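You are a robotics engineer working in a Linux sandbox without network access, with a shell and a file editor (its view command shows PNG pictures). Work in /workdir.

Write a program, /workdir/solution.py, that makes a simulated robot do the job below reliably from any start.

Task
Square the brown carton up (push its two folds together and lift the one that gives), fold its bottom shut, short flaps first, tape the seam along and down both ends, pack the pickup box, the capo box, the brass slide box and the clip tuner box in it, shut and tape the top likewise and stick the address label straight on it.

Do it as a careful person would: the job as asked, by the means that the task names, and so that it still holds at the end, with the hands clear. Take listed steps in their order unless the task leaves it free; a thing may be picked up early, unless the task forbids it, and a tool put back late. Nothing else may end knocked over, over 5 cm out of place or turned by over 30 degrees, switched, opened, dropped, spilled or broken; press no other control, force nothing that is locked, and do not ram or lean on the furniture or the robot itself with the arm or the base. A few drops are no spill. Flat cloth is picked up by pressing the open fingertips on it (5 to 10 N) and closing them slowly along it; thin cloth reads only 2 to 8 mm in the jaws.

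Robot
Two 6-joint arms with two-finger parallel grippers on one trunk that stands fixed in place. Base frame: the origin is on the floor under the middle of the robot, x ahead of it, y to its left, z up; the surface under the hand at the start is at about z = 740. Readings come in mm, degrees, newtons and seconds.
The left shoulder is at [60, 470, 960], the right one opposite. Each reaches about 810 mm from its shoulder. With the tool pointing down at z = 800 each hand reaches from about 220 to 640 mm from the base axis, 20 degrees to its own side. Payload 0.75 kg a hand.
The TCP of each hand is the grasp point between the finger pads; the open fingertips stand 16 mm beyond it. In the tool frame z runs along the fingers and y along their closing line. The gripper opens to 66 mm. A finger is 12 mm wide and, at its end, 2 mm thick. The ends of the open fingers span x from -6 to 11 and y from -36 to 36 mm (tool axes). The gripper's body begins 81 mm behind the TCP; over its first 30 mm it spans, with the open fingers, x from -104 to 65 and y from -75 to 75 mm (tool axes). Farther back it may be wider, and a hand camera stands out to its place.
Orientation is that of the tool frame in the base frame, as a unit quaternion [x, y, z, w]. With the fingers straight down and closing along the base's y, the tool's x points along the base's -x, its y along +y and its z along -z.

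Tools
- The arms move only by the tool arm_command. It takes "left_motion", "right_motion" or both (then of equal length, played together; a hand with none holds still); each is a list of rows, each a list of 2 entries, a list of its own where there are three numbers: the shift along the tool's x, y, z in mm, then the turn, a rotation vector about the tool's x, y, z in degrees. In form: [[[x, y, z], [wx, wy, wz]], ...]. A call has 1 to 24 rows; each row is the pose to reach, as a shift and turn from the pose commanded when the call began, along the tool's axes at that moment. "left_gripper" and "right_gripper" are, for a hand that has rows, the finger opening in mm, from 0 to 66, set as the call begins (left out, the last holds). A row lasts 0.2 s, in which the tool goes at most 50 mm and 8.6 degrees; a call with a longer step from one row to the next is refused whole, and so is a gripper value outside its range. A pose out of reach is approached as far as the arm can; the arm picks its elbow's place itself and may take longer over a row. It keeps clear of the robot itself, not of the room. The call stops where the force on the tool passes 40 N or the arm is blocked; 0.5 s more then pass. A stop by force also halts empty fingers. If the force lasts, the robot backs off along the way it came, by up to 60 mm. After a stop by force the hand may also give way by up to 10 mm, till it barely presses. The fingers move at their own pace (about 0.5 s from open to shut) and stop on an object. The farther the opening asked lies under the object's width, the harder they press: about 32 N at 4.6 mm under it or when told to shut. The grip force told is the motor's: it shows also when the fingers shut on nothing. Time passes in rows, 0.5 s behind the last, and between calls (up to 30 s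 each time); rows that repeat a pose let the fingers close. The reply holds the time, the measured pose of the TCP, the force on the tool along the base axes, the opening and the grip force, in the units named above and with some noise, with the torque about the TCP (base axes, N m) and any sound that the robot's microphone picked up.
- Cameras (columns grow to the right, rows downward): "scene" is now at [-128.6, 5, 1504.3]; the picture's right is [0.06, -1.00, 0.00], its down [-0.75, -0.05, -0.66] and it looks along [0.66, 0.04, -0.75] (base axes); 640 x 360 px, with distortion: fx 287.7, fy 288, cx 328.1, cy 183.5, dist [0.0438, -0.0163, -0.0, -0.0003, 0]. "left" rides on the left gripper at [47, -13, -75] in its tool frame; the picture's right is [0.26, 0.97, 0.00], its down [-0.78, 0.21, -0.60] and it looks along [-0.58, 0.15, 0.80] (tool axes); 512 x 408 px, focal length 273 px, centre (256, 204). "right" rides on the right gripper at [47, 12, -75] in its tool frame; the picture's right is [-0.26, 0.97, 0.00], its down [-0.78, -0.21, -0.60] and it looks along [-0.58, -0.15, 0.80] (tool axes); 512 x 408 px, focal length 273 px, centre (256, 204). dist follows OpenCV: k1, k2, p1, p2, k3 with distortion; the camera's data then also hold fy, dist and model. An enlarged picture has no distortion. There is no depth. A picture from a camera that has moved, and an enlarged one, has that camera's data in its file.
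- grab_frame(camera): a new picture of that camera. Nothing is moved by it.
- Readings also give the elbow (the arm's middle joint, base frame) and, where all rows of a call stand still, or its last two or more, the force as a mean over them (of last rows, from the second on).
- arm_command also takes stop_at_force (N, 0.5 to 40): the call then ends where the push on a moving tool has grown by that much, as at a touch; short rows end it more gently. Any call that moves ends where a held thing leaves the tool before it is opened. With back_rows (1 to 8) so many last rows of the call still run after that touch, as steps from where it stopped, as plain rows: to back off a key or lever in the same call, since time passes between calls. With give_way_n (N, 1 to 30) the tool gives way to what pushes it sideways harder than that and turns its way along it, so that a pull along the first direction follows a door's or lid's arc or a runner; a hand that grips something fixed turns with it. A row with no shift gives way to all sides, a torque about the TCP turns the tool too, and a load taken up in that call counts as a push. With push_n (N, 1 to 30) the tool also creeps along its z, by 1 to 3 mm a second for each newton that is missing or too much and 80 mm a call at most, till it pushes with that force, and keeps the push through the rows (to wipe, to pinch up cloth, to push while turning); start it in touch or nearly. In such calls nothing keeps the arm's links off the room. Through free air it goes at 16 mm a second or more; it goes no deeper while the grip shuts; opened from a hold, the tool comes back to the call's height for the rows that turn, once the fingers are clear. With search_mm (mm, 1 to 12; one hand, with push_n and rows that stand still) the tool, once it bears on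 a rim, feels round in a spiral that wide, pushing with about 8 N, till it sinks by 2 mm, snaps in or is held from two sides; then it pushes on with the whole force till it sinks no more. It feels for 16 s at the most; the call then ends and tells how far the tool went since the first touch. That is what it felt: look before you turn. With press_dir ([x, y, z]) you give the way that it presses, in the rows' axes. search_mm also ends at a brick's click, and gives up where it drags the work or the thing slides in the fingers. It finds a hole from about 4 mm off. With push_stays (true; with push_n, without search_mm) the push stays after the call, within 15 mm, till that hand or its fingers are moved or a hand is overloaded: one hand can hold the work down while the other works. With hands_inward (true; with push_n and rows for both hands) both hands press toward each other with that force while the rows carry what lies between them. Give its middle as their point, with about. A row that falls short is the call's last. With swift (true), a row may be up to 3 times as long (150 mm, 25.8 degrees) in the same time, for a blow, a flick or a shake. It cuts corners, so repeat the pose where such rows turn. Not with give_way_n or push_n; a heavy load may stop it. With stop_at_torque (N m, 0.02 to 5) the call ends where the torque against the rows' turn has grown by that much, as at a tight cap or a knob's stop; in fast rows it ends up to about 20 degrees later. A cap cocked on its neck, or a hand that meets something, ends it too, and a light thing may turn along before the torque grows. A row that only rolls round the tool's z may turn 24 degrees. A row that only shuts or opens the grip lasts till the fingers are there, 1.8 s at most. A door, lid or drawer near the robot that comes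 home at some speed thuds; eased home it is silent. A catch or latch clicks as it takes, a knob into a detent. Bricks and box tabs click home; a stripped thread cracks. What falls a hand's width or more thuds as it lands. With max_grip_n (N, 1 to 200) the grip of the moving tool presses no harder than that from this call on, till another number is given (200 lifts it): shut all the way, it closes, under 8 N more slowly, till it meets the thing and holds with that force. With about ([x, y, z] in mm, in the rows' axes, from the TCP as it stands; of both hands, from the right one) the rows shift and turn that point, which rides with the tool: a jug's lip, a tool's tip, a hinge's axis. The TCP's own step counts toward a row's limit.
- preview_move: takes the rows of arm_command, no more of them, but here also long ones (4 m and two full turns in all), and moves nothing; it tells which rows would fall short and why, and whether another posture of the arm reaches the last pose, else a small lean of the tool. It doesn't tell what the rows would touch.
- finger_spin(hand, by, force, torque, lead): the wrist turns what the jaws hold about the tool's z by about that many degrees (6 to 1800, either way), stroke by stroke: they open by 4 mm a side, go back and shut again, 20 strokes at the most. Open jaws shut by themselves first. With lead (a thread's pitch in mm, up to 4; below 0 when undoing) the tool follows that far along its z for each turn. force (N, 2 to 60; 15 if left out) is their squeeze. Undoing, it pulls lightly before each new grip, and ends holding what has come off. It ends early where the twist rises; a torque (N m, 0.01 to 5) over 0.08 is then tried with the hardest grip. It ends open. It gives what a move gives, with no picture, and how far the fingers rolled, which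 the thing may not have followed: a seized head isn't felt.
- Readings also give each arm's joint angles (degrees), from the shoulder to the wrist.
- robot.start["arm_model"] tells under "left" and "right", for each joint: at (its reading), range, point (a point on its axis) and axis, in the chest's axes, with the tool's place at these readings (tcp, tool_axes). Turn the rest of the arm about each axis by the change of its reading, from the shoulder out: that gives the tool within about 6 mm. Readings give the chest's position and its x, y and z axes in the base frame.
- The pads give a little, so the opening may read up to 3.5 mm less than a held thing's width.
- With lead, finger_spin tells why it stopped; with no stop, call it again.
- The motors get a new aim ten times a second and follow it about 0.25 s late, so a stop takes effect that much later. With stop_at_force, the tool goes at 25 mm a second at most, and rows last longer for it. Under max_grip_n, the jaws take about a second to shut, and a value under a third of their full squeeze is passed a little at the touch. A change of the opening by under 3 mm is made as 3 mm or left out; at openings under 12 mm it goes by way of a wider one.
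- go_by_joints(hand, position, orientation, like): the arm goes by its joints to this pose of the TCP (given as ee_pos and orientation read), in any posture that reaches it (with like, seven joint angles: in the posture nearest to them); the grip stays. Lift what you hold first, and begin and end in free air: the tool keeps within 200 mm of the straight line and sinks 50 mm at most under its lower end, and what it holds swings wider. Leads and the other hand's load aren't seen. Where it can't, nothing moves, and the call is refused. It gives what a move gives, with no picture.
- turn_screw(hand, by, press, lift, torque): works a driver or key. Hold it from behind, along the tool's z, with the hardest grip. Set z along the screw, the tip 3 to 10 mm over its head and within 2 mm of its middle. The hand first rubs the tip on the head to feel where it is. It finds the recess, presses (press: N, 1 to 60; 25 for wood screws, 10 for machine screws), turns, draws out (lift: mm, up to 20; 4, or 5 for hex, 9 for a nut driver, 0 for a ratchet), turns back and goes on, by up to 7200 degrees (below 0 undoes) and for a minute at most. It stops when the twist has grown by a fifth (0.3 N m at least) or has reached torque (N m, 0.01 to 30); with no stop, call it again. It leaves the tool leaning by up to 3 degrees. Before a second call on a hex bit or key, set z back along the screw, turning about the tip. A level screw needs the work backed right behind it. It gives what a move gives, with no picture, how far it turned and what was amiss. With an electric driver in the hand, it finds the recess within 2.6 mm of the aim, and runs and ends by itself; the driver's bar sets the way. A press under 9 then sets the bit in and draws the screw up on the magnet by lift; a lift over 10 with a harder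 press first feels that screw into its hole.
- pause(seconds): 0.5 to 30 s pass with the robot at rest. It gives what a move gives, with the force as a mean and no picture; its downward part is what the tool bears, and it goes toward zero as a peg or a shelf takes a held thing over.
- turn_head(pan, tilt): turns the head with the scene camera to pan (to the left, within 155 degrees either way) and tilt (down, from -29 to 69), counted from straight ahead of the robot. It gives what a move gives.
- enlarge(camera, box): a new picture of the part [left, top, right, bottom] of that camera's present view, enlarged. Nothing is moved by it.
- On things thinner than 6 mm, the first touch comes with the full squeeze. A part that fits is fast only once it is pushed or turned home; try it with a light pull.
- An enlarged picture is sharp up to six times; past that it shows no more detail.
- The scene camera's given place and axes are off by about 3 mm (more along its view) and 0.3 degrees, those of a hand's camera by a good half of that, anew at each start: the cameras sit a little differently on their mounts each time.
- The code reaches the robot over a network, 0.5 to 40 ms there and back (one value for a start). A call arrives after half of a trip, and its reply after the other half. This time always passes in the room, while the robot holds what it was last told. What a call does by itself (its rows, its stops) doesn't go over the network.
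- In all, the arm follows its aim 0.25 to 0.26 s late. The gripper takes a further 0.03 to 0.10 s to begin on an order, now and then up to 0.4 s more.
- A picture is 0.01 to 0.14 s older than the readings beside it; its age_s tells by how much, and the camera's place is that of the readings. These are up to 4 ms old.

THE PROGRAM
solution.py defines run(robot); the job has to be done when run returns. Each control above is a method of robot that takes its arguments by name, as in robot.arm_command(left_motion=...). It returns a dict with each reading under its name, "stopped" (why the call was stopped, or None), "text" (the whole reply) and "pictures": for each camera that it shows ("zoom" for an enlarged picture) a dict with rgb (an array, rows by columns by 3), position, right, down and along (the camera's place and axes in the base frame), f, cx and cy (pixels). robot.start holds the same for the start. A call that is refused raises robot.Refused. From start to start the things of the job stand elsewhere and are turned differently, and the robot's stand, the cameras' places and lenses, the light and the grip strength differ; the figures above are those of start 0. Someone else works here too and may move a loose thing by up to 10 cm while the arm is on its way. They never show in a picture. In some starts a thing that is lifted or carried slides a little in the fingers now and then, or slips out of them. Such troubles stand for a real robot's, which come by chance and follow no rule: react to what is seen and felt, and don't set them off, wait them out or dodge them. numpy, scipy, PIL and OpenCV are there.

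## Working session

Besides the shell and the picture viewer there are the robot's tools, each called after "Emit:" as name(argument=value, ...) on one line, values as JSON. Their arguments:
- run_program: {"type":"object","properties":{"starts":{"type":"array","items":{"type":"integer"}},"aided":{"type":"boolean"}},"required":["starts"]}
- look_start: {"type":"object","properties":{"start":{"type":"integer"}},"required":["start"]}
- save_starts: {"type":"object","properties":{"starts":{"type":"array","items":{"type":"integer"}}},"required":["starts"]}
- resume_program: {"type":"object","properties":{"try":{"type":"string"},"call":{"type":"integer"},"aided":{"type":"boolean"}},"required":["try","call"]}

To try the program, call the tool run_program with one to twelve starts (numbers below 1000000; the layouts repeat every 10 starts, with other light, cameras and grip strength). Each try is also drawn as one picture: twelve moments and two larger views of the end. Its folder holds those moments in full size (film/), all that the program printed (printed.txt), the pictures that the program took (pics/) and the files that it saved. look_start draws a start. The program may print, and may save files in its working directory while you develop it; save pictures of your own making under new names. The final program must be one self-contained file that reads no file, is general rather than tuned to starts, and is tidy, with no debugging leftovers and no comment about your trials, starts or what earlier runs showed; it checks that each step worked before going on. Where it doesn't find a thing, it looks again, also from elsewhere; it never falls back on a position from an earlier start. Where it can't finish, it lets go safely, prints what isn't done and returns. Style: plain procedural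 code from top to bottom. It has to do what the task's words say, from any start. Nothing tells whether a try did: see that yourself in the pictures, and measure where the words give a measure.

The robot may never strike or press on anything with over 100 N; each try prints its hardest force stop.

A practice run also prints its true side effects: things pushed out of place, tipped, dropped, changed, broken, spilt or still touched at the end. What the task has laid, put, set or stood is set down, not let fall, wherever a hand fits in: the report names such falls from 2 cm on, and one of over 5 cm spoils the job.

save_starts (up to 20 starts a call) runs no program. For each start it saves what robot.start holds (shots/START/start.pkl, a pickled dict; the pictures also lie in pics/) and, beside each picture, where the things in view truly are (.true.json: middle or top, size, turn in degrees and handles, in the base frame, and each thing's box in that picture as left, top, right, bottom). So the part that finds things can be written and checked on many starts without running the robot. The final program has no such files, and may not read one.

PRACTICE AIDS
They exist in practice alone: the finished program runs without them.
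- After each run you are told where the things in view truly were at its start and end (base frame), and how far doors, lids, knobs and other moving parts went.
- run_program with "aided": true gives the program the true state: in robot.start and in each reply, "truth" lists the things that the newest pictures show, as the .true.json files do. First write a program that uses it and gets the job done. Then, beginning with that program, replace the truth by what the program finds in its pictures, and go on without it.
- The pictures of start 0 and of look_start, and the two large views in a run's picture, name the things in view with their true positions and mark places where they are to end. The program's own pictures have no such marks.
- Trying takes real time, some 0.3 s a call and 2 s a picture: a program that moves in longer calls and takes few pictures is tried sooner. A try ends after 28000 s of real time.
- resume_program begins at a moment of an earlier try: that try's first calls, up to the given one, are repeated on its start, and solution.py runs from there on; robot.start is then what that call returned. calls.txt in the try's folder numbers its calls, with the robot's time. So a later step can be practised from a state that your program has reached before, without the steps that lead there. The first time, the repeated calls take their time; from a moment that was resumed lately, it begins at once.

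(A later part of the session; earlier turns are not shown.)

```bash
cd /workdir && cat src/20_cam.py src/30_see.py src/40_find.py
```

```text
# ---------------------------------------------------------------- cameras

def as_view(picture, from_head=True):
    rotation = Rotation.from_matrix(np.column_stack([picture[k] for k in ("right", "down", "along")])).as_matrix()
    return SimpleNamespace(rgb=np.asarray(picture["rgb"]), frame=pose(picture["position"], rotation),
                           f=picture["f"], centre=vec(picture["cx"], picture["cy"]) - 0.5, from_head=from_head)


def corrected(view, error):
    return SimpleNamespace(**{**vars(view), "frame": error @ view.frame})


def project(view, points):
    local = place(inverse(view.frame), points)
    return view.centre + view.f * local[..., :2] / np.maximum(local[..., 2:], 1)


def on_plane(view, pixels, point, normal=UP):
    """Where the rays through the pixels meet a plane."""
    flat = (np.asarray(pixels, float) - view.centre) / view.f
    rays = flat @ view.frame[:3, :2].T + view.frame[:3, 2]
    origin = view.frame[:3, 3]
    return origin + rays * ((point - origin) @ normal / (rays @ normal))[..., None]


def look(point, height):
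    """An enlarged picture from the head camera that is so many mm high at a point."""
    size = np.array(S.head.rgb.shape[1::-1])
    half = size * min(height * S.head.f / place(inverse(S.head.frame), point)[2] / size[1], 1) / 2
    middle = np.clip(project(S.head, point), half, size - half)
    reply = S.robot.enlarge(camera="scene", box=[int(v) for v in np.r_[middle - half, middle + half]])
    return corrected(as_view(reply["pictures"]["zoom"]), S.head_error)


def camera_error(hand, joints):
    return tool_pose(hand, joints + S.offset[hand]) @ S.mount_error[hand] @ inverse(read_pose(hand, joints))


def hand_look(hand):
    """A picture from a hand's camera, with the place where that camera truly is."""
    view = as_view(S.robot.grab_frame(camera=hand)["pictures"][hand], False)
    return corrected(view, camera_error(hand, read_joints(hand)))


def grey(view):
    return cv2.cvtColor(view.rgb, cv2.COLOR_RGB2GRAY)


def local_contrast(image):
    mean = cv2.GaussianBlur(image.astype(np.float32), (0, 0), 8)
    return np.clip(128 + 200 * (image - mean) / (mean + 10), 0, 255).astype(np.uint8)


# ---------------------------------------------------------------- calibration

LEAFLET_LEAN = 30
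# Places and rolls of a hand's camera, on its own side, from which it looks at the leaflet.
STATIONS = (((430, 50, 1000), 135), ((300, 100, 1150), 180), ((300, 100, 1150), 0), ((300, 300, 980), -90),
            ((430, 330, 1100), 180), ((430, 330, 1100), 90), ((300, 300, 980), 90))


def find_leaflet():
    """The middle of the leaflet: the densest patch of print behind the work."""
    view = look(vec(730, 0, 860), 560)
    corners = cv2.goodFeaturesToTrack(local_contrast(grey(view)), 400, 0.05, 3)[:, 0]
    points = on_plane(view, corners, UP * 870)
    near = np.linalg.norm(points[:, None] - points, axis=2) < 220
    return np.median(points[near[near.sum(1).argmax()]], axis=0)


def match_print(reference, view):
    """Pixels of the same flat print in two pictures, or None."""
    first, second = grey(reference), grey(view)
    sift = cv2.SIFT_create(2000, contrastThreshold=0.02)
    (keys_a, marks_a), (keys_b, marks_b) = sift.detectAndCompute(first, None), sift.detectAndCompute(second, None)
    pairs = [m for m, n in cv2.BFMatcher().knnMatch(marks_b, marks_a, k=2) if m.distance < 0.8 * n.distance]
    here = np.float32([keys_a[m.trainIdx].pt for m in pairs])
    there = np.float32([keys_b[m.queryIdx].pt for m in pairs])
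    corners = cv2.goodFeaturesToTrack(first, 400, 0.03, 6)[:, 0]
    for tolerance in (2.0, 0.6, 0.6):
        mapping, fits = cv2.findHomography(here, there, cv2.RANSAC, tolerance) if len(here) >= 15 else (None, None)
        if mapping is None or fits.sum() < 15:
            return None
        result = here[fits[:, 0] > 0], there[fits[:, 0] > 0]
        warped = cv2.warpPerspective(second, mapping, first.shape[::-1], flags=cv2.WARP_INVERSE_MAP | cv2.INTER_CUBIC)
        moved, found, error = cv2.calcOpticalFlowPyrLK(local_contrast(cv2.GaussianBlur(first, (0, 0), 0.9)),
                                                       local_contrast(warped), corners, None, maxLevel=1)
        good = (found[:, 0] > 0) & (error[:, 0] < 15)
        here, there = corners[good], cv2.perspectiveTransform(moved[None], mapping)[0][good]
    return result if len(result[0]) >= 30 else None


def fit_errors(reference, middle, shots, touches):
    """Find the errors of the head camera and of each arm's mount, joints and camera. Returns the misfit in pixels."""
    spread = np.r_[3, 3, 3, 0.3, 0.3, 0.3, 30, 0.1, 100,
                   [2, 1, 1, 4, 4, 4, 2, 2, 2, 0.2, 0.2, 0.2, 4, 4, 4, 0.5, 0.5, 0.5] * 2]

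    def adopt(values):
        x = values * spread
        S.head_error = pose(reference.frame[:3, 3] + x[:3], turn(x[3:6])) @ pose(-reference.frame[:3, 3])
        for hand, y in zip(HANDS, x[9:].reshape(2, 18)):
            S.joints[hand], S.offset[hand] = S.joints[hand] + y[:6] - S.offset[hand], y[:6]
            S.mount_error[hand] = pose(y[6:9], turn(y[9:12]))
            S.base[hand] = pose(shoulder(hand) + y[12:15], turn(y[15:])) @ pose(-shoulder(hand))
        leaning = turn(UP, x[6]) @ turn(Y, LEAFLET_LEAN + x[7])
        return middle + leaning[:, 0] * x[8], leaning

    def printed(pixels, point, leaning):
        return on_plane(corrected(reference, S.head_error), pixels, point, leaning[:, 0])

    def misfit(values):
        plane = adopt(values)
        errors = [(project(corrected(view, camera_error(hand, joints)), printed(here, *plane)) - there).ravel()
                  * 6 / np.sqrt(len(here)) for hand, joints, view, here, there in shots]
        heights = [place(tool_pose(hand, joints + S.offset[hand]), TIP)[2] - TABLE for hand, joints in touches]
        return np.r_[values, heights, np.concatenate(errors)]

    values = least_squares(misfit, least_squares(misfit, np.zeros(len(spread))).x, loss="soft_l1").x
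    point, leaning = adopt(values)
    centre = printed(np.vstack([shot[3] for shot in shots]), point, leaning).mean(0)
    S.leaflet = flat_pose(*(centre - leaning[:, 2] * (centre[2] - TABLE) / leaning[2, 2])[:2], bearing(leaning[:, 0]))
    return np.linalg.norm(misfit(values)[len(values) + len(touches):]) / 6 / np.sqrt(len(shots))


def shoot_leaflet(hand, reference, middle):
    """Pictures of the leaflet from a hand in several postures, matched with the head camera's."""
    shots = []
    for (x, y, z), roll in STATIONS:
        eye = vec(min(x, middle[0] - 290), y * SIDE[hand] + middle[1] / 2, z)
        camera = pose(eye, axes(middle - eye, -UP) @ turn(UP, roll * SIDE[hand]))
        joints = joints_for(hand, camera @ inverse(S.mount[hand]))
        if joint_margin(hand, joints) > 3 and room_for(hand, [joints]) > 20:
            travel(hand, joints, gap=66)
            view = as_view(S.robot.grab_frame(camera=hand)["pictures"][hand], False)
            matched = match_print(reference, view)
            if matched:
                shots.append((hand, read_joints(hand), view, *matched))
    park(hand)
    return shots


def feel_table(hand):
    """Joint readings at which the fingertips rest on bare spots of the table."""
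    touches = []
    for wish in ((300, 250), (560, 250)):
        view = look(vec(440, 330 * SIDE[hand], TABLE), 520)
        bare = cv2.distanceTransform(colours(view)["table"].astype(np.uint8), cv2.DIST_L2, 3)
        spots = on_plane(view, np.argwhere(bare > 26)[::5, ::-1], UP * TABLE)
        for spot in sorted(spots, key=lambda spot: np.linalg.norm(spot[:2] - vec(1, SIDE[hand]) * wish))[:300]:
            above = tip_at(spot + UP * 110, pointing(0))
            if joint_margin(hand, joints_for(hand, above)) > 3 and room_for(hand, [joints_for(hand, above)]) > 15:
                travel(hand, above, gap=0)
                if not nudge(hand, -UP * 92, step=12):
                    push(hand, -UP, 3, hold=12)
                    touches += [(hand, read_joints(hand))] * bool(abs(place(actual(hand), TIP)[2] - TABLE) < 14)
                move(**{hand: above})
                break
        park(hand)
    return touches


def calibrate():
    """Find how far the arms truly are from their readings, by the leaflet's print and the table's top."""
    S.blocks["things"] = block(flat_pose(600, 0, 0), (900, 1400, 90))
    park(*HANDS)
    S.robot.turn_head(pan=0, tilt=45)
    S.head = as_view(S.robot.grab_frame(camera="scene")["pictures"]["scene"])
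    S.white = white_point(look(vec(480, 0, TABLE), 900))
    for _ in range(3):
        S.head_error = np.eye(4)
        middle = find_leaflet()
        S.blocks["leaflet"] = block(flat_pose(middle[0] + 20, middle[1], 0), (260, 480, 270))
        reference = look(middle, 420)
        shots = [shoot_leaflet(hand, reference, middle) for hand in HANDS]
        if min(map(len, shots)) >= 4 and fit_errors(reference, middle, sum(shots, []), []) < 1.5:
            break
    else:
        raise Failed("the arms could not be calibrated on the leaflet")
    S.blocks["leaflet"] = block(S.leaflet @ pose(0, turn(Y, LEAFLET_LEAN)) @ pose(X * 80), (160, 480, 315))
    fit_errors(reference, middle, sum(shots, []), feel_table("left") + feel_table("right"))
    del S.blocks["things"]

# ---------------------------------------------------------------- colours and outlines

# Ranges of hue (degrees) and saturation, in logarithmic colour ratios with white at zero.
COLOURS = {"table": (-175, -130, 0.16, 0.37), "green": (-165, -128, 0.37, 9), "blue": (115, 160, 0.2, 9),
           "red": (-25, 12, 0.45, 9), "brown": (-80, -38, 0.21, 0.56), "orange": (-68, -45, 0.56, 9),
           "yellow": (-90, -70, 0.6, 9)}


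def colour_ratios(view):
    light = np.log(cv2.GaussianBlur(view.rgb.astype(np.float32), (0, 0), 0.8) + 4)
    return np.dstack([light[..., 0] - light[..., 1], light[..., 2] - light[..., 1], light[..., 1]])


def white_point(view):
    """The colour ratios and brightness that white has in a picture, judged by the green table."""
    ratios = colour_ratios(view)
    return np.median(ratios[(ratios[..., 0] < -0.11) & (ratios[..., 1] < 0)], axis=0) + (0.23, 0.12, 0.84)


def colours(view):
    """A mask for each colour, and for white and dark."""
    ratios = colour_ratios(view) - (S.white if view.from_head else white_point(view))
    hue, strength = np.degrees(np.arctan2(ratios[..., 1], ratios[..., 0])), np.hypot(ratios[..., 0], ratios[..., 1])
    masks = {name: (hue > a) & (hue <= b) & (strength > c) & (strength <= d) for name, (a, b, c, d) in COLOURS.items()}
    masks["white"] = (strength < 0.16) & (ratios[..., 2] > -0.35)
    masks["dark"] = (strength < 0.2) & (ratios[..., 2] < -0.85) & ~masks["table"]
    return masks


def prism(outline, low, high):
    """The faces of a prism over a convex outline with an even number of corners, as quadrangles."""
    bottom, top = (np.c_[outline, np.full(len(outline), z)] for z in (low, high))
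    sides = [[bottom[i - 1], bottom[i], top[i], top[i - 1]] for i in range(len(outline))]
    caps = [ring[[i, i + 1, -i - 2, -i - 1]] for ring in (bottom, top) for i in range(len(outline) // 2 - 1)]
    return np.array(sides + caps)


def cuboid(size, x=0.0, y=0.0, low=0.0):
    return prism(vec([1, 1], [-1, 1], [-1, -1], [1, -1]) * size[:2] / 2 + (x, y), low, low + size[2])


def drum(x, y, radius, low, high):
    angles = np.arange(0, 360, 22.5)
    return prism(np.c_[x + radius * cos(angles), y + radius * sin(angles)], low, high)


def outline(view, faces):
    """The pixels that these faces cover."""
    mask = np.zeros(view.rgb.shape[:2], np.uint8)
    for corners in np.round(project(view, faces) * 16).clip(-1e6, 1e6).astype(np.int32):
        cv2.fillConvexPoly(mask, corners, 1, cv2.LINE_8, 4)
    return mask


def covered(view, faces, weights):
    """The sum of the weights over the pixels that the faces cover."""
    mask = outline(view, faces)
    return cv2.mean(weights, mask)[0] * cv2.countNonZero(mask)


def climb(merit, start, steps, rounds=2):
    """The values near start with the highest merit; steps gives the scale of each."""
    best = np.array(start, float)
    for k in range(rounds):
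        simplex = np.vstack([np.zeros(len(best)), np.eye(len(best)) * (-0.5) ** k])
        found = minimize(lambda x: -merit(best + x * steps), simplex[0], method="Nelder-Mead",
                         options={"initial_simplex": simplex, "xatol": 0.03, "fatol": 1e9, "adaptive": True})
        best = best + found.x * steps
    return best, -found.fun


def blobs(view, mask, height, least):
    """The patches of a mask that cover at least so many mm^2 of a level plane, largest first, as points."""
    mask = cv2.morphologyEx(mask.astype(np.uint8), cv2.MORPH_OPEN, np.ones((2, 2)))
    mask = cv2.morphologyEx(mask, cv2.MORPH_CLOSE, np.ones((5, 5)))
    found = []
    for contour in cv2.findContours(mask, cv2.RETR_EXTERNAL, cv2.CHAIN_APPROX_NONE)[0]:
        points = on_plane(view, contour[:, 0], UP * height)[:, :2].astype(np.float32)
        found.append((cv2.contourArea(points), points))
    return [points for area, points in sorted(found, key=lambda entry: -entry[0]) if area >= least]


def rectangle(points):
    """The middle, length, width and bearing of the smallest rectangle round the points."""
    middle, (a, b), angle = cv2.minAreaRect(points)
    return vec(*middle), max(a, b), min(a, b), angle if a >= b else angle + 90


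# ---------------------------------------------------------------- the things on the table

BOXES = {"pickup": ("blue", vec(95, 54, 36)), "capo": ("red", vec(95, 50, 26)),
         "clip tuner": ("green", vec(68, 52, 30)), "brass slide": ("yellow", vec(72, 34, 34))}
LABEL, LABEL_HEIGHT = vec(114, 76, 0), 815.0
# The tape gun's frame has its origin in the roller, x from the handle to the roller, z along the axle.
ROLL_AT = vec(-106, 59, 0)
ROLL, HANDLE = drum(*ROLL_AT[:2], 54, -24, 24), cuboid(vec(126, 22, 32), -229, 33.6, -16)


def evidence(masks, *names):
    """Per pixel: 1 for these colours, 0 for print and for what may be the robot, -1 for other colours."""
    mine = np.any([masks[name] for name in names], axis=0)
    foreign = np.any([masks[name] for name in COLOURS if name not in names], axis=0)
    return mine.astype(np.float32) - foreign


def fit_lying(view, parts, guesses):
    """The place on the table where parts, each a pair of faces and pixel weights, fit best, and how well."""
    def merit(values):
        return sum(covered(view, place(flat_pose(*values), faces), weights) for faces, weights in parts)

    values, score = climb(merit, max(guesses, key=merit), vec(5, 5, 5))
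    frame = flat_pose(*values)
    seen = sum(covered(view, place(frame, faces), np.maximum(np.abs(weights), 0.2)) for faces, weights in parts)
    return frame, score / max(seen, 1)


def on_table(points, margin=0):
    """Whether a patch lies on the part of the table that is in front of the leaflet or beside it."""
    middle = np.r_[points.mean(0), TABLE]
    ahead, aside, _ = place(inverse(S.leaflet), middle)
    return 150 < middle[0] < 850 and abs(middle[1]) < 680 and (ahead < -margin or abs(aside) > 230 + ahead * 0.25)


def find_box(view, name, floor=TABLE):
    """The pose and size of a box as it lies, on whichever face, or None."""
    colour, size = BOXES[name]
    weights = evidence(colours(view), colour)
    if S.gun is not None:
        weights[outline(view, place(S.gun, np.vstack([ROLL, HANDLE * (1.02, 1, 1.3)]))) > 0] = 0
    found = []
    for points in [points for points in blobs(view, weights > 0, floor + 15, 700) if on_table(points)][:2]:
        hull = cv2.convexHull(points)[:, 0]
        weights[cv2.erode(outline(view, [np.c_[hull, np.full(len(hull), floor + 15)]]), np.ones((5, 5))) > 0] = 1
        guesses = [np.r_[points.mean(0) + (shift, 0), yaw] for yaw in range(0, 180, 15) for shift in (0, -15)]
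        for bonus, lying in ((1.05, size), (1, size[[0, 2, 1]]), (1, size[[1, 2, 0]])):
            faces = cuboid(lying, low=floor - TABLE)
            frame, quality = fit_lying(view, [(faces, weights)], guesses)
            found.append((bonus * covered(view, place(frame, faces), weights), quality, frame, lying))
    _, quality, frame, lying = max(found, key=lambda entry: entry[0], default=(0, 0, None, None))
    return block(shifted(frame, UP * (floor - TABLE)), lying) if quality > 0.6 else None


def find_gun(view):
    """The pose of the tape gun lying on its side, or None."""
    masks = colours(view)
    for points in blobs(view, masks["orange"], TABLE + 30, 4000)[:1]:
        level = pose(UP * 29 - ROLL_AT)
        parts = [(place(level, ROLL), evidence(masks, "orange", "red")), (place(level, HANDLE), evidence(masks, "red"))]
        frame, quality = fit_lying(view, parts, [np.r_[points.mean(0), yaw] for yaw in range(0, 360, 5)])
        if quality > 0.6:
            return frame @ level
    return None


def find_label(view):
    """The middle of the label on its feeder, with x from the free end into the feeder, or None."""
    masks = colours(view)
    for points in blobs(view, masks["white"], LABEL_HEIGHT, 6000):
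        middle, length, width, yaw = rectangle(points)
        if abs(length - LABEL[0]) < 15 and abs(width - LABEL[1]) < 15 and on_table(points, 40):
            weights = np.where(masks["white"], 1, -1).astype(np.float32)
            weights[outline(view, place(flat_pose(*middle, yaw, LABEL_HEIGHT), cuboid(LABEL * 0.88))) > 0] = 1
            frame = fit_lying(view, [(cuboid(LABEL, low=LABEL_HEIGHT - TABLE), weights)], [np.r_[middle, yaw]])[0]
            feeder = cuboid(vec(120, 118, 75), 26)
            body = (~(masks["table"] | masks["white"])).astype(np.float32) - masks["table"]
            frame = max((frame, frame @ flat_pose(0, 0, 180, 0)), key=lambda end: covered(view, place(end, feeder), body))
            return shifted(frame, UP * (LABEL_HEIGHT - TABLE))
    return None


def seek(finder, near=None, height=520):
    """What the finder sees: near a point first, then anywhere on the table, at last from the hands."""
    for point in [near] * (near is not None) + [vec(440, y, TABLE) for y in (0, -360, 360)]:
        found = finder(look(point, height if point is near else 520))
        if found is not None:
            return found
    for hand in [hand for hand in HANDS if hand not in S.busy]:
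        for y in (380, 150):
            travel(hand, pose((330, y * SIDE[hand], 1050), pointing(-SIDE[hand] * 30, 10)), gap=66)
            found = finder(hand_look(hand))
            park(hand)
            if found is not None:
                return found
    return None


def note_gun(frame):
    S.gun = frame
    S.blocks["roll"] = block(frame @ pose(ROLL_AT - UP * 29), (104, 104, 54))
    S.blocks["handle"] = block(frame @ pose((-231, 33.6, -29)), (130, 22, 46))
    S.blocks["roller"] = block(frame @ pose((-25, 15, -29)), (80, 60, 56))


def survey():
    """Find the tape gun, the label and the boxes that are not packed yet."""
    park(*HANDS)
    views = [look(vec(440, y, TABLE), 520) for y in (-360, 360)]

    def locate(name, finder, views):
        found = next((found for found in map(finder, views) if found is not None), None)
        found = seek(finder) if found is None else found
        need(found is not None, f"the {name} was not found")
        return found

    note_gun(locate("tape gun", find_gun, views))
    S.label = locate("label", find_label, views[::-1])
    S.blocks["feeder"] = block(S.label @ pose((24, 0, TABLE - LABEL_HEIGHT)), (124, 118, 75))
    for name in S.unpacked:
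        S.blocks[name] = locate(name + " box", lambda view: find_box(view, name), views)
```

```bash
cd /workdir && cat src/45_carton.py src/50_boxes.py src/60_square.py
```

```text
# ---------------------------------------------------------------- seeing the carton

LENGTH, WIDTH, FLAP, TUBE = 240.0, 170.0, 85.0, 271.0
# Heights over the table of the flaps' hinges: standing on the open top flaps, and on the taped bottom.
BOTTOM_UP, UPRIGHT = 187.0, 100.0
# The flaps' inward directions in the carton's frame, whose x runs along the seam.
RIGHT, BACK, LEFT, FRONT = range(4)
INWARD = np.array([-X, -Y, X, Y])
# How far the flaps stand folded in at the stages of shutting them.
OPEN, SHUT = vec(0, 0, 0, 0), vec(90, 90, 90, 90)
STAGES = (OPEN, vec(60, 0, 60, 0), vec(87, 0, 87, 45), vec(87, 45, 87, 45), SHUT)


def tube_faces(angle):
    """The carton lying on a long wall, its short walls raised by an angle. The origin is in its left fold."""
    x, z = WIDTH * cos(angle), WIDTH * sin(angle) + 6
    section = vec([-2, 0], [LENGTH + 2, 0], [LENGTH + 2 + x, z], [-2 + x, z])
    return prism(section, -TUBE / 2, TUBE / 2)[..., [0, 2, 1]]


def carton_faces(rim, flaps=(0, 0, 0, 0), skew=0.0):
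    """The standing carton: four walls, then its four upper flaps, folded in by these angles."""
    corners = vec([1, 1], [-1, 1], [-1, -1], [1, -1]) * (LENGTH + 4, WIDTH + 4) / 2
    corners[:, 0] += corners[:, 1] * sin(skew)
    walls = prism(corners, 0, rim)[:4]
    hinges = walls[:, [3, 2]] - UP * vec(4, 0, 4, 0)[:, None, None]
    lips = FLAP * (cos(vec(*flaps))[:, None] * UP + sin(vec(*flaps))[:, None] * INWARD)
    return np.vstack([walls, np.hstack([hinges, hinges[:, ::-1] + lips[:, None]])])


def carton_evidence(view):
    """Per pixel: 1 for what must be the carton, -1 for what cannot be it, else 0."""
    masks = colours(view)
    weights = (masks["brown"] | masks["orange"]).astype(np.float32) - (masks["table"] | masks["white"])
    rows, columns = np.indices(weights.shape)
    pixels = project(S.backdrop, on_plane(view, np.dstack([columns, rows]), UP * TABLE)).astype(np.float32)
    doubtful = cv2.remap(S.brown_backdrop, pixels, None, cv2.INTER_NEAREST) > 0
    if S.gun is not None:
        doubtful |= outline(view, place(S.gun, np.vstack([ROLL, cuboid(vec(90, 70, 54), -25, 15, -27)]))) > 0
    weights[doubtful & (weights > 0)] = 0
    return weights


def note_backdrop():
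    """Remember what is brown beside the table and on the leaflet, and find the table's front edge."""
    view = S.backdrop = look(vec(520, 0, TABLE + 60), 900)
    masks = colours(view)
    top = cv2.morphologyEx(masks["table"].astype(np.uint8), cv2.MORPH_OPEN, np.ones((5, 5)))
    points = on_plane(view, np.argwhere(top)[:, ::-1], UP * TABLE)
    points = points[(points[:, 0] < 800) & (np.abs(points[:, 1]) < 700)]
    hull = cv2.convexHull(points[:, :2].astype(np.float32))[:, 0]
    S.table_edge = next(x for x in range(100, 800, 4) if cv2.pointPolygonTest(hull, (x, -50), False) > 0) + 12
    inside = outline(view, [np.c_[hull, np.full(len(hull), TABLE)]])
    inside[outline(view, place(S.blocks["leaflet"][0], cuboid(S.blocks["leaflet"][1] - (0, 0, 8), low=8))) > 0] = 0
    S.brown_backdrop = cv2.dilate(((masks["brown"] | masks["orange"]) & (inside == 0)).astype(np.uint8), np.ones((3, 3)))


def fit_carton(view, faces_for, guesses):
    """The pose and shape value for which the carton's outline fits best, or None if it fits badly."""
    weights = carton_evidence(view)

    def faces(values):
        return place(flat_pose(*values[:3]), faces_for(values[3]))

    def merit(values):
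        return covered(view, faces(values), weights)

    guesses, rough = sorted(guesses, key=merit), []
    while guesses and len(rough) < 4:
        rough.append(climb(merit, guesses[-1], vec(20, 20, 8, 6), 1))
        guesses = [guess for guess in guesses if abs(guess[2] - guesses[-1][2]) > 20]
    values, score = climb(merit, max(rough, key=lambda entry: entry[1])[0], vec(8, 8, 4, 6))
    near = cv2.dilate(outline(view, faces(values)), np.ones((61, 61)))
    quality = score / max(np.count_nonzero((weights > 0) & (near > 0)), 0.4 * outline(view, faces(values)).sum(), 1)
    return (flat_pose(*values[:3]), values[3], quality) if quality > 0.9 else None


def carton_spots(view, height):
    return [points.mean(0) for points in blobs(view, carton_evidence(view) > 0, TABLE + height, 20000)[:1]]


def find_tube(view):
    """The left fold of the lying carton, with x toward the right one, and how far it is opened; or None."""
    guesses = [np.r_[on_plane(view, project(view, np.r_[spot, TABLE]), UP * (TABLE + WIDTH / 2 * sin(angle)))[:2]
                     - heading(yaw)[:2] * (LENGTH + WIDTH * cos(angle)) / 2, yaw, angle]
               for spot in carton_spots(view, 0) for yaw in range(-150, -29, 6) for angle in range(2, 120, 11)]
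    return fit_carton(view, tube_faces, guesses) if guesses else None


def find_standing(view, rim, flaps):
    """The middle of the standing carton's footprint, with x along the seam, and its skew; or None."""
    guesses = [np.r_[spot + (x, y), yaw, 0] for spot in carton_spots(view, rim / 2 + 30)
               for yaw in range(-150, 30, 12) for x in (-30, 0, 30) for y in (-20, 0, 20)]
    return fit_carton(view, lambda skew: carton_faces(rim, flaps, skew), guesses) if guesses else None


def hidden(view, points, faces):
    """Which of the points lie behind one of the faces, which are parallelograms."""
    eye = view.frame[:3, 3]
    behind = np.zeros(len(points), bool)
    for a, b, _, d in faces:
        s, t, depth = np.linalg.solve(np.column_stack([b - a, d - a, a - eye]) + 1e-6, (points - eye).T)
        behind |= (depth < -1.01) & (0 < s / -depth) & (s / -depth < 1) & (0 < t / -depth) & (t / -depth < 1)
    return behind


def flap_angles(view, footprint, rim, skew):
    """How far each flap is folded in, told by where its three free edges show best in the picture."""
    light = np.log(cv2.GaussianBlur(grey(view).astype(np.float32), (0, 0), 0.8) + 20)
    slope = np.hypot(cv2.Sobel(light, -1, 1, 0), cv2.Sobel(light, -1, 0, 1))
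    edges = cv2.GaussianBlur(np.minimum(cv2.dilate(slope, np.ones((3, 3))), 0.5), (0, 0), 1.5)

    def merit(angles):
        faces = place(footprint, carton_faces(rim, angles, skew))
        points = np.vstack([np.linspace(faces[4:, k], faces[4:, (k + 1) % 4], count).reshape(-1, 3)
                            for k, count in ((1, 8), (2, 20), (3, 8))])
        pixels = project(view, points[~hidden(view, points, faces)]).astype(np.float32)
        return (cv2.remap(edges, pixels[None], None, cv2.INTER_LINEAR) - 0.25).sum()

    best = max(STAGES, key=merit)
    for flap in (FRONT, BACK, LEFT, RIGHT) * 2:
        lowest = 78 if flap in (LEFT, RIGHT) and max(best[FRONT], best[BACK]) > 24 else -30
        best = max((np.where(np.arange(4) == flap, angle, best) for angle in range(lowest, 100, 2)), key=merit)
    return best


def see_standing(rim, stages=STAGES):
    """The standing carton's frame at the height of its hinges and its flaps' angles, or None."""
    view = look(vec(S.work[0, 3], -50, TABLE + rim / 2 + 40), 500)
    fits = [(find_standing(view, rim, flaps), flaps) for flaps in stages]
    found, flaps = max(fits, key=lambda fit: fit[0][2] if fit[0] else 0)
    if found is None:
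        return None
    if flaps is not SHUT:
        flaps = flap_angles(view, found[0], rim, found[1])
        found = find_standing(view, rim, flaps) or found
    lean = max(0, -FLAP * sin(flaps.min()))
    S.blocks["carton"] = block(found[0], (LENGTH + 6 + 2 * lean, WIDTH + 6 + 2 * lean, rim + FLAP * cos(flaps.min()) + 3))
    return found[0] @ pose(UP * rim), flaps


# ---------------------------------------------------------------- moving the boxes

def corners_of(item):
    frame, size = item
    return place(frame, cuboid(size)[-2:].reshape(-1, 3))


def rim_of(item):
    """Points along a block's upper and lower edges."""
    corners = corners_of(item).reshape(2, 4, 3)
    return np.linspace(corners, np.roll(corners, 1, axis=1), 4, endpoint=False).reshape(-1, 3)


def box_grips(size):
    """Tool poses, in a box's frame, that grip it across its width; the plainest come first."""
    return [flat_pose(0, 0, end, 0) @ tip_at(vec(share * size[0], 0, max(size[2] - 23, 6)), pointing(0, pitch))
            for pitch in (0, 12, 24, 36) for share in (0, 0.14, -0.14, 0.28, -0.28) for end in (0, 180)]


def can_lower(hand, tool, height, gap, blocks, room=2):
    """Whether the hand, that far open, can come straight down to the pose from that height."""
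    points = np.vstack([place(shifted(tool, UP * z), hand_points(gap)) for z in range(0, height + 1, 20)])
    return path_joints(hand, [shifted(tool, UP * height), tool])[1] > 3 and clearance(points, blocks) > room


def plan_carry(name, goals):
    """A hand, its grip on the box, and the first of the goals (pose, height to come from) that it can take it to."""
    frame, size = S.blocks[name]
    others = [item for key, item in S.blocks.items() if key != name]
    picks = [(hand, held) for held in box_grips(size) for hand in HANDS
             if can_lower(hand, frame @ held, 60, size[1] + 10, others)]
    for goal, height in goals:
        for hand, held in picks:
            if can_lower(hand, goal @ held, height, size[1] + 8, others):
                return hand, held, goal, height
    return None


def box_below(name, hand, frame, size):
    """The pose of a box as the hand's camera sees it, or None if it is not where it was thought to be."""
    view = hand_look(hand)
    seen = find_box(view, name, frame[2, 3])
    if seen is None:
        mask = outline(view, place(frame, cuboid(size)))
        return frame if cv2.mean(colours(view)[BOXES[name][0]].astype(np.float32), mask)[0] > 0.4 else None
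    yaw = wrap(bearing(seen[0][:, 0]) - bearing(frame[:, 0]), 180)
    same = np.all(seen[1] == size) and np.linalg.norm(seen[0][:3, 3] - frame[:3, 3]) < 10 and abs(yaw) < 10
    return flat_pose(*seen[0][:2, 3], bearing(frame[:, 0]) + yaw, frame[2, 3]) if same else None


def pick_box(name, hand, held):
    """Look at the box from above, grip it and lift it. False if it is no longer there or was missed."""
    frame, size = S.blocks[name]
    travel(hand, shifted(frame @ held, UP * 60), gap=66)
    for height in (60, 33):
        move(**{hand: shifted(frame @ held, UP * height)}, step=15)
        frame = box_below(name, hand, frame, size)
        if frame is None:
            return False
    stopped = move(**{hand: [shifted(frame @ held, UP * 28), frame @ held]}, step=8, grips={hand: min(size[1] + 12, 66)})
    if not stopped and lag(hand)[2] < 5:
        grip(hand, 0)
    if abs(gap_of(hand) - size[1] + 1) > 5:
        grip(hand, 66)
        nudge(hand, UP * 60, step=15)
        return False
    S.held[hand], S.load[hand] = place(inverse(held), rim_of(block(np.eye(4), size))), (1.0, TIP)
    del S.blocks[name]
    if nudge(hand, UP * 50, step=12) and abs(gap_of(hand) - size[1] + 1) > 5:
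        empty_hand(hand)
        return False
    return True


def empty_hand(hand):
    S.held[hand], S.load[hand], S.contact[hand] = np.zeros((0, 3)), (0.0, TIP), TIP


def carry_box(name, hand, held, goal, height):
    """Take a box to the goal and set it down there. False if it has to be looked for again."""
    size = S.blocks[name][1]
    if not pick_box(name, hand, held):
        return False
    travel(hand, shifted(goal @ held, UP * height), pace=0.7)
    kept = abs(gap_of(hand) - size[1] + 1) < 5
    if kept:
        move(**{hand: shifted(goal @ held, UP * 12)}, step=15)
        move(**{hand: shifted(goal @ held, -UP)}, step=5)
        grip(hand, min(size[1] + 10, 66))
        S.blocks[name] = block(goal, size)
    empty_hand(hand)
    move(**{hand: shifted(goal @ held, UP * height)})
    return kept


def free_spots(name, zone):
    """Places on the bare table, away from the zone's points, where a box could wait; the nearest come first."""
    frame, size = S.blocks[name]
    view = look(vec(440, np.sign(frame[1, 3]) * 360, TABLE), 620)
    masks = colours(view)
    bare = cv2.dilate(masks["table"].astype(np.uint8), np.ones((3, 3))) | outline(view, place(frame, cuboid(size + 8)))
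    others = [item for key, item in S.blocks.items() if key not in (name, "table")]
    spots = [vec(x, y * np.sign(frame[1, 3]), TABLE) for x in range(260, 660, 20) for y in range(120, 620, 20)]
    for spot in sorted(spots, key=lambda spot: np.linalg.norm(spot - frame[:3, 3])):
        for yaw in (0, 90, 45, 135):
            goal = flat_pose(*spot[:2], yaw)
            points = rim_of(block(goal, size + (10, 30, 0)))
            pixels = project(view, points[points[:, 2] < TABLE + 1]).astype(int)
            if ((pixels >= 0) & (pixels < bare.shape[::-1])).all() and bare[pixels[:, 1], pixels[:, 0]].all() \
                    and clearance(points, others) > 8 and clearance(zone, [block(goal, size)]) > 16:
                yield goal, 60


def clear_zone(zone):
    """Set aside the boxes that lie at these points."""
    for _ in range(12):
        in_the_way = [name for name in S.unpacked if clearance(zone, [S.blocks[name]]) < 7]
        if not in_the_way:
            return
        for name in in_the_way:
            plan = plan_carry(name, free_spots(name, zone))
            if plan:
                carry_box(name, *plan)
                break
        else:
            break
        survey()
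    raise Failed("no room could be made for the carton")


# ---------------------------------------------------------------- squaring the carton up

def blend(first, last, share):
    """A pose on the table that is that share of the way from one to another."""
    yaw = bearing(first[:, 0])
    return flat_pose(*(first[:2, 3] * (1 - share) + last[:2, 3] * share), yaw + wrap(bearing(last[:, 0]) - yaw) * share)


def see_tube():
    found = seek(find_tube, vec(430, 20, TABLE + 60))
    need(found is not None, "the carton was not found")
    fold, angle = found[:2]
    left, right = min(0, WIDTH * cos(angle)), max(0, WIDTH * cos(angle)) + LENGTH
    S.blocks["carton"] = block(fold @ pose(X * (left + right) / 2), (right - left + 4, TUBE, WIDTH * sin(angle) + 7))
    return fold, angle


def at_folds(fold, angle, squeeze=0.0, off=vec(0, 0, 0)):
    """The left fingertips at the crease of the left fold, the right fingers against the fold that is to rise."""
    yaw, u = bearing(fold[:, 0]), fold[:3, 0]
    slant = pointing(yaw + np.interp(angle, (40, 85), (25, 0)), 43 + angle / 32) @ turn(UP, 90)
    left = tip_at(place(fold, vec(-4, 0, 3.5) + off * (-1, 1, 1)), slant)
    over = np.interp(angle, (55, 90), (0, 1))
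    right = tip_at(place(fold, vec(LENGTH + 3 + WIDTH * cos(angle) + 9 * over, 0, max(2, WIDTH * sin(angle) - 6)) + off),
                   pointing(yaw + 180, 12 - 27 * over))
    return {"left": (left, u * squeeze), "right": (right, -u * squeeze - UP * 4.5 * over)}


def move_both(stations, **options):
    return move(**{hand: [station[hand] for station in stations] for hand in HANDS}, **options)


def fingertips(hand):
    return place(actual(hand), TIP)


def felt_angle():
    """How far the tube is opened, told by how far apart the fingertips at its folds are."""
    span = np.linalg.norm(fingertips("left") - place(actual("right"), (-4, 0, 4))) - 2
    return np.degrees(np.arccos(np.clip((span ** 2 - LENGTH ** 2 - WIDTH ** 2) / (2 * LENGTH * WIDTH), -1, 1)))


def on_top_wall(hand, fold, angle, height=0.0, force=0.0):
    """A hand's open fingertips on the lying tube's upper wall, near its own end of it."""
    along, tool = (45, (0, 25)) if hand == "left" else (212, (180, 30))
    point = place(fold, (along + WIDTH * cos(angle), 0, 6 + WIDTH * sin(angle) + height))
    return tip_at(point, pointing(bearing(fold[:, 0]) + tool[0], tool[1])), -UP * force


def fingers_at_folds(fold, angle):
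    """Points that the hands take up as they come to the folds."""
    return np.vstack([place(at_folds(fold, angle, off=vec(out, 0, 0))[hand][0], hand_points(gap))
                      for hand, gap in zip(HANDS, (0, 40)) for out in (0, 12)])


def work_zone():
    """Points over the part of the table that the carton needs."""
    return vec(*[(S.work[0, 3] + x, y, TABLE + 20) for x in range(-155, 156, 31) for y in range(-222, 150, 31)])


def leave_folds(fold, angle, lifted):
    """Let the lifted fold down again and take the hands off."""
    if not S.adrift:
        move_both([at_folds(fold, a, 4) for a in np.linspace(lifted, angle, 5)], step=10)
    away = {hand: (fingertips(hand) - fold[:3, 0] * SIDE[hand] * 14, aim(hand)[:3, :3]) for hand in HANDS}
    move(**{hand: [tip_at(tip + UP * z, rotation) for z in (1, 70)] for hand, (tip, rotation) in away.items()}, step=12)


def open_tube(seen, shift, angle, squeeze, height):
    """Push the folds together, lift the one that gives and bring the tube to where it will be stood up.

    The flat carton only gives when it is pushed at the height of its crease, so that is felt from the table.
    """
    fold = seen @ pose(Y * shift)
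    for hand, gap in zip(HANDS, (0, 40)):
        travel(hand, at_folds(fold, angle, off=vec(12, 0, 60))[hand][0], gap)
    if np.linalg.norm(see_tube()[0][:3, 3] - seen[:3, 3]) > 14:
        return None
    stopped = move_both([at_folds(fold, angle, off=vec(12, 0, z)) for z in (15, 3, -5)], step=10, hold=1)
    floor = fingertips("left")[2] - TABLE
    if stopped or floor > 5:
        return leave_folds(fold, angle, angle)
    fold = shifted(fold, UP * (floor + height - 3.5))
    stopped = move_both([at_folds(fold, angle, off=vec(12, 0, 0))] + [at_folds(fold, angle, force) for force in (2, 6)],
                        step=4, hold=1)
    if stopped or felt_angle() > max(angle + 15, 25):
        return leave_folds(fold, angle, angle)
    lifted = max(40, angle + 10)
    angles = np.linspace(angle, lifted, 12)
    stopped = move_both([at_folds(fold, a, np.interp(a, (15, 40), (squeeze, 8))) for a in angles], step=5, hold=1)
    if stopped or abs(felt_angle() - lifted) > 17:
        return leave_folds(fold, angle, lifted)
    goal = flat_pose(S.work[0, 3], -30, -80) @ pose((-LENGTH / 2, shift, 0))
    stopped = move_both([at_folds(blend(fold, goal, share), lifted * (1 - share) + 94 * share, 8 - 5 * share)
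                         for share in np.linspace(0, 1, 12)], step=12, swing=3, hold=1)
    if stopped or abs(felt_angle() - 94) > 12:
        return leave_folds(goal, 40, 94)
    origin = fingertips("left") + goal[:3, 0] * 5 - goal[:3, 1] * shift
    return flat_pose(*origin[:2], -80), felt_angle()


def overbend(fold, angle):
    """Bend the tube's creases well past square, so that they spring back to square."""
    u = fold[:3, 0]
    move(left=[shifted(actual("left"), shift) for shift in (-u * 40 + UP * 20, -u * 60 + UP * 200)], step=30)
    move(left=[on_top_wall("left", fold, angle, height) for height in (40, 12)], grips={"left": 60})
    move(left=on_top_wall("left", fold, angle, force=6), step=6, hold=1)
    move(right=[shifted(actual("right"), shift) for shift in (u * 25, u * 40 + UP * 60)])
    move(right=[on_top_wall("right", fold, angle, height) for height in (40, 12)], grips={"right": 60})
    move(right=on_top_wall("right", fold, angle, force=5), step=6, hold=1)
    nudge("left", UP * 40, UP * 90 - u * 220, step=30)
    sway_tube(fold, angle, 146)


def sway_tube(fold, start, end):
    """With the right fingers on the upper wall, lean the tube from one angle to another, and let it come back."""
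    move(right=[on_top_wall("right", fold, angle, force=4) for angle in np.linspace(start, end, 8)], step=14, hold=1)
    move(right=[on_top_wall("right", fold, angle, force=4) for angle in np.linspace(end, 90, 8)], step=14, hold=1)
    move(right=on_top_wall("right", fold, 90, 50), step=8)


def square_carton():
    pushes = [(14, 2.9), (15, 1.9), (15, 3.9), (16, 2.9)]
    for _ in range(8):
        survey()
        fold, angle = see_tube()
        if abs(angle - 90) < 5:
            return
        if angle > 70:
            travel("right", on_top_wall("right", fold, angle, 40)[0], 60)
            move(right=[on_top_wall("right", fold, angle, 10), on_top_wall("right", fold, angle, force=5)], step=8)
            sway_tube(fold, angle, 145 if angle < 90 else 35)
            continue
        angle = 2.5 if angle < 6 else angle
        fixed = [S.blocks[name] for name in ("feeder", "roll", "handle", "stand")]
        fingers = {shift: fingers_at_folds(fold @ pose(Y * shift), angle) for shift in (0, -15, 15, -30, 30)}
        shift = max(fingers, key=lambda shift: min(8, clearance(fingers[shift], fixed)))
        clear_zone(np.vstack([fingers[shift], work_zone()]))
        opened = open_tube(fold, shift, angle, *pushes[0])
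        pushes = pushes[1:] + pushes[:1]
        if opened is not None:
            overbend(*opened)
    raise Failed("the carton could not be squared up")


def best_way_round(hand, poses):
    """The poses, or all of them rolled by half a turn if that suits the arm better."""
    rolled = [tool @ pose(0, turn(UP, 180)) for tool in poses]
    return max((poses, rolled), key=lambda way: path_joints(hand, way)[1])


def stand_carton():
    """Take the lying tube by its upper bottom flap and stand it, bottom up, at the work place."""
    for _ in range(3):
        fold, angle = see_tube()
        held = pose((WIDTH * cos(angle) - 45, 24 - TUBE, WIDTH + 4), axes(heading(50), UP))
        lying, standing = fold @ pose((LENGTH / 2, TUBE / 2, 0)), S.work @ pose(-Y * (WIDTH / 2 + 2))
        turned = flat_pose(*place(S.work, 0 * X)[:2], bearing(fold[:, 0])) @ pose(-Y * (WIDTH / 2 + 2))
        way = [lying @ held @ pose(-UP * 65), lying @ held]
        way += [blend(lying, turned, sin(tilt)) @ pose(UP * 12, turn(X, -tilt)) @ held for tilt in range(0, 91, 10)]
        way += [blend(turned, standing, share) @ pose(UP * 12, turn(X, -90)) @ held for share in (0.33, 0.67, 1)]
        way += [standing @ pose(-UP, turn(X, -90)) @ held @ pose(-UP * back) for back in (0, 75)]
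        way = best_way_round("left", way)
        travel("left", way[0], 60)
        if np.linalg.norm(see_tube()[0][:3, 3] - fold[:3, 3]) < 12:
            move(left=way[1], step=15)
            grip("left", 0)
            move(left=way[2:-2], step=15, swing=5)
            move(left=way[-2], step=5, hold=1)
            grip("left", 50)
            move(left=way[-1], step=15)
            S.blocks["carton"] = block(S.work, (LENGTH, WIDTH, TUBE))
        park("left")
        if see_standing(BOTTOM_UP, [OPEN]) is not None:
            return
    raise Failed("the carton could not be stood on its top")
```

```bash
cd /workdir; cat tmp/t3.py; cat dev/p.py dev/l.sh; ls runs | tail -12
```

```text
import sys; sys.path.insert(0,'/workdir/dev')
from harness import *
from prog import *
for n in range(100,110):
    restore(f'063_start{n}/ck_cal.pkl')
    tr=[t for t in __import__('json').load(open(glob.glob(f'/workdir/shots/{n%10}/pics/*scene.true.json')[0])) if 'gun' in t['name']] if 0 else None
    V=[v for v in views(f'063_start{n}') if v.kind=='zoom'][-4:]
    S.gun=None; g=next(x for x in map(find_gun,V) if x is not None)
    w=gun_way(g,GUN_GRIP); q,m=path_joints('right',w)
    pr(n,brief(g),q,round(m,1),joints_for('right',g@GUN_GRIP))
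restore('075_start100/ck_165_fold_long_flaps.pkl'); hold_gun(GUN_GRIP); del S.blocks['carton']
for z in (927,840):
 for x,y,yaw in ((410,-70,-38),(440,-70,-38),(440,-50,-38),(440,-100,-38),(390,-50,-38),(390,-90,-38),(410,-70,-30),(410,-70,-46),(440,-70,-30),(440,-70,-46)):
    top=flat_pose(x,y,yaw,z); res=[]
    for a in ((168,50,0),(160,-55,-10),(135,0,-10),(123,14,30),(80,14,30),(20,14,45),(-45,14,55),(-123,14,58),(-135,-55,60),(-135,-55,20),(-185,-55,40),(-185,70,40)):
        q=joints_for('right',roller_at(top,*a)[0]); res.append(f'{joint_margin("right",q):.0f}/{min(99,room_for("right",[q])) if q is not None else 0:.0f}')
    pr(z,x,y,yaw,*res)
# p.py run [cols scale from to crop]: montage of the peek pictures
import sys; sys.path.insert(0,'/workdir/dev')
from harness import *
a=sys.argv[1:]+[None]*6
run=a[0] if a[0] and a[0]!='-' else sorted(os.listdir('/workdir/runs'),key=lambda s:int(s.split('_')[0]))[-1]
V=[v for v in views(run) if (v.tag=='peek' or a[5]=='all') and int(a[3] or 0)<=v.n<=int(a[4] or 9999)]
ims=[]
for v in V:
    im=np.ascontiguousarray(v.rgb[:,110:530] if v.kind=='zoom' and a[5]!='all' else v.rgb); cv2.putText(im,str(v.n),(5,25),0,.8,(255,255,0),2); ims.append(im)
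sheet(ims,int(a[1] or 4),float(a[2] or .8))
#!/bin/bash
# l.sh [n]: out.txt of the last batch
cd /workdir; N=${1:-$(ls runs | sort -V | tail -1 | cut -d_ -f1)}; for d in runs/${N}_*; do echo "== $d"; cat $d/out.txt | grep -v "${2:-zzzz}" | cut -c1-${3:-190}; done
074_start102
074_start105
075_start100
076_start100
077_start100
078_start100
079_start100
080_start100
081_start100
082_start100
083_start100
084_start100
```

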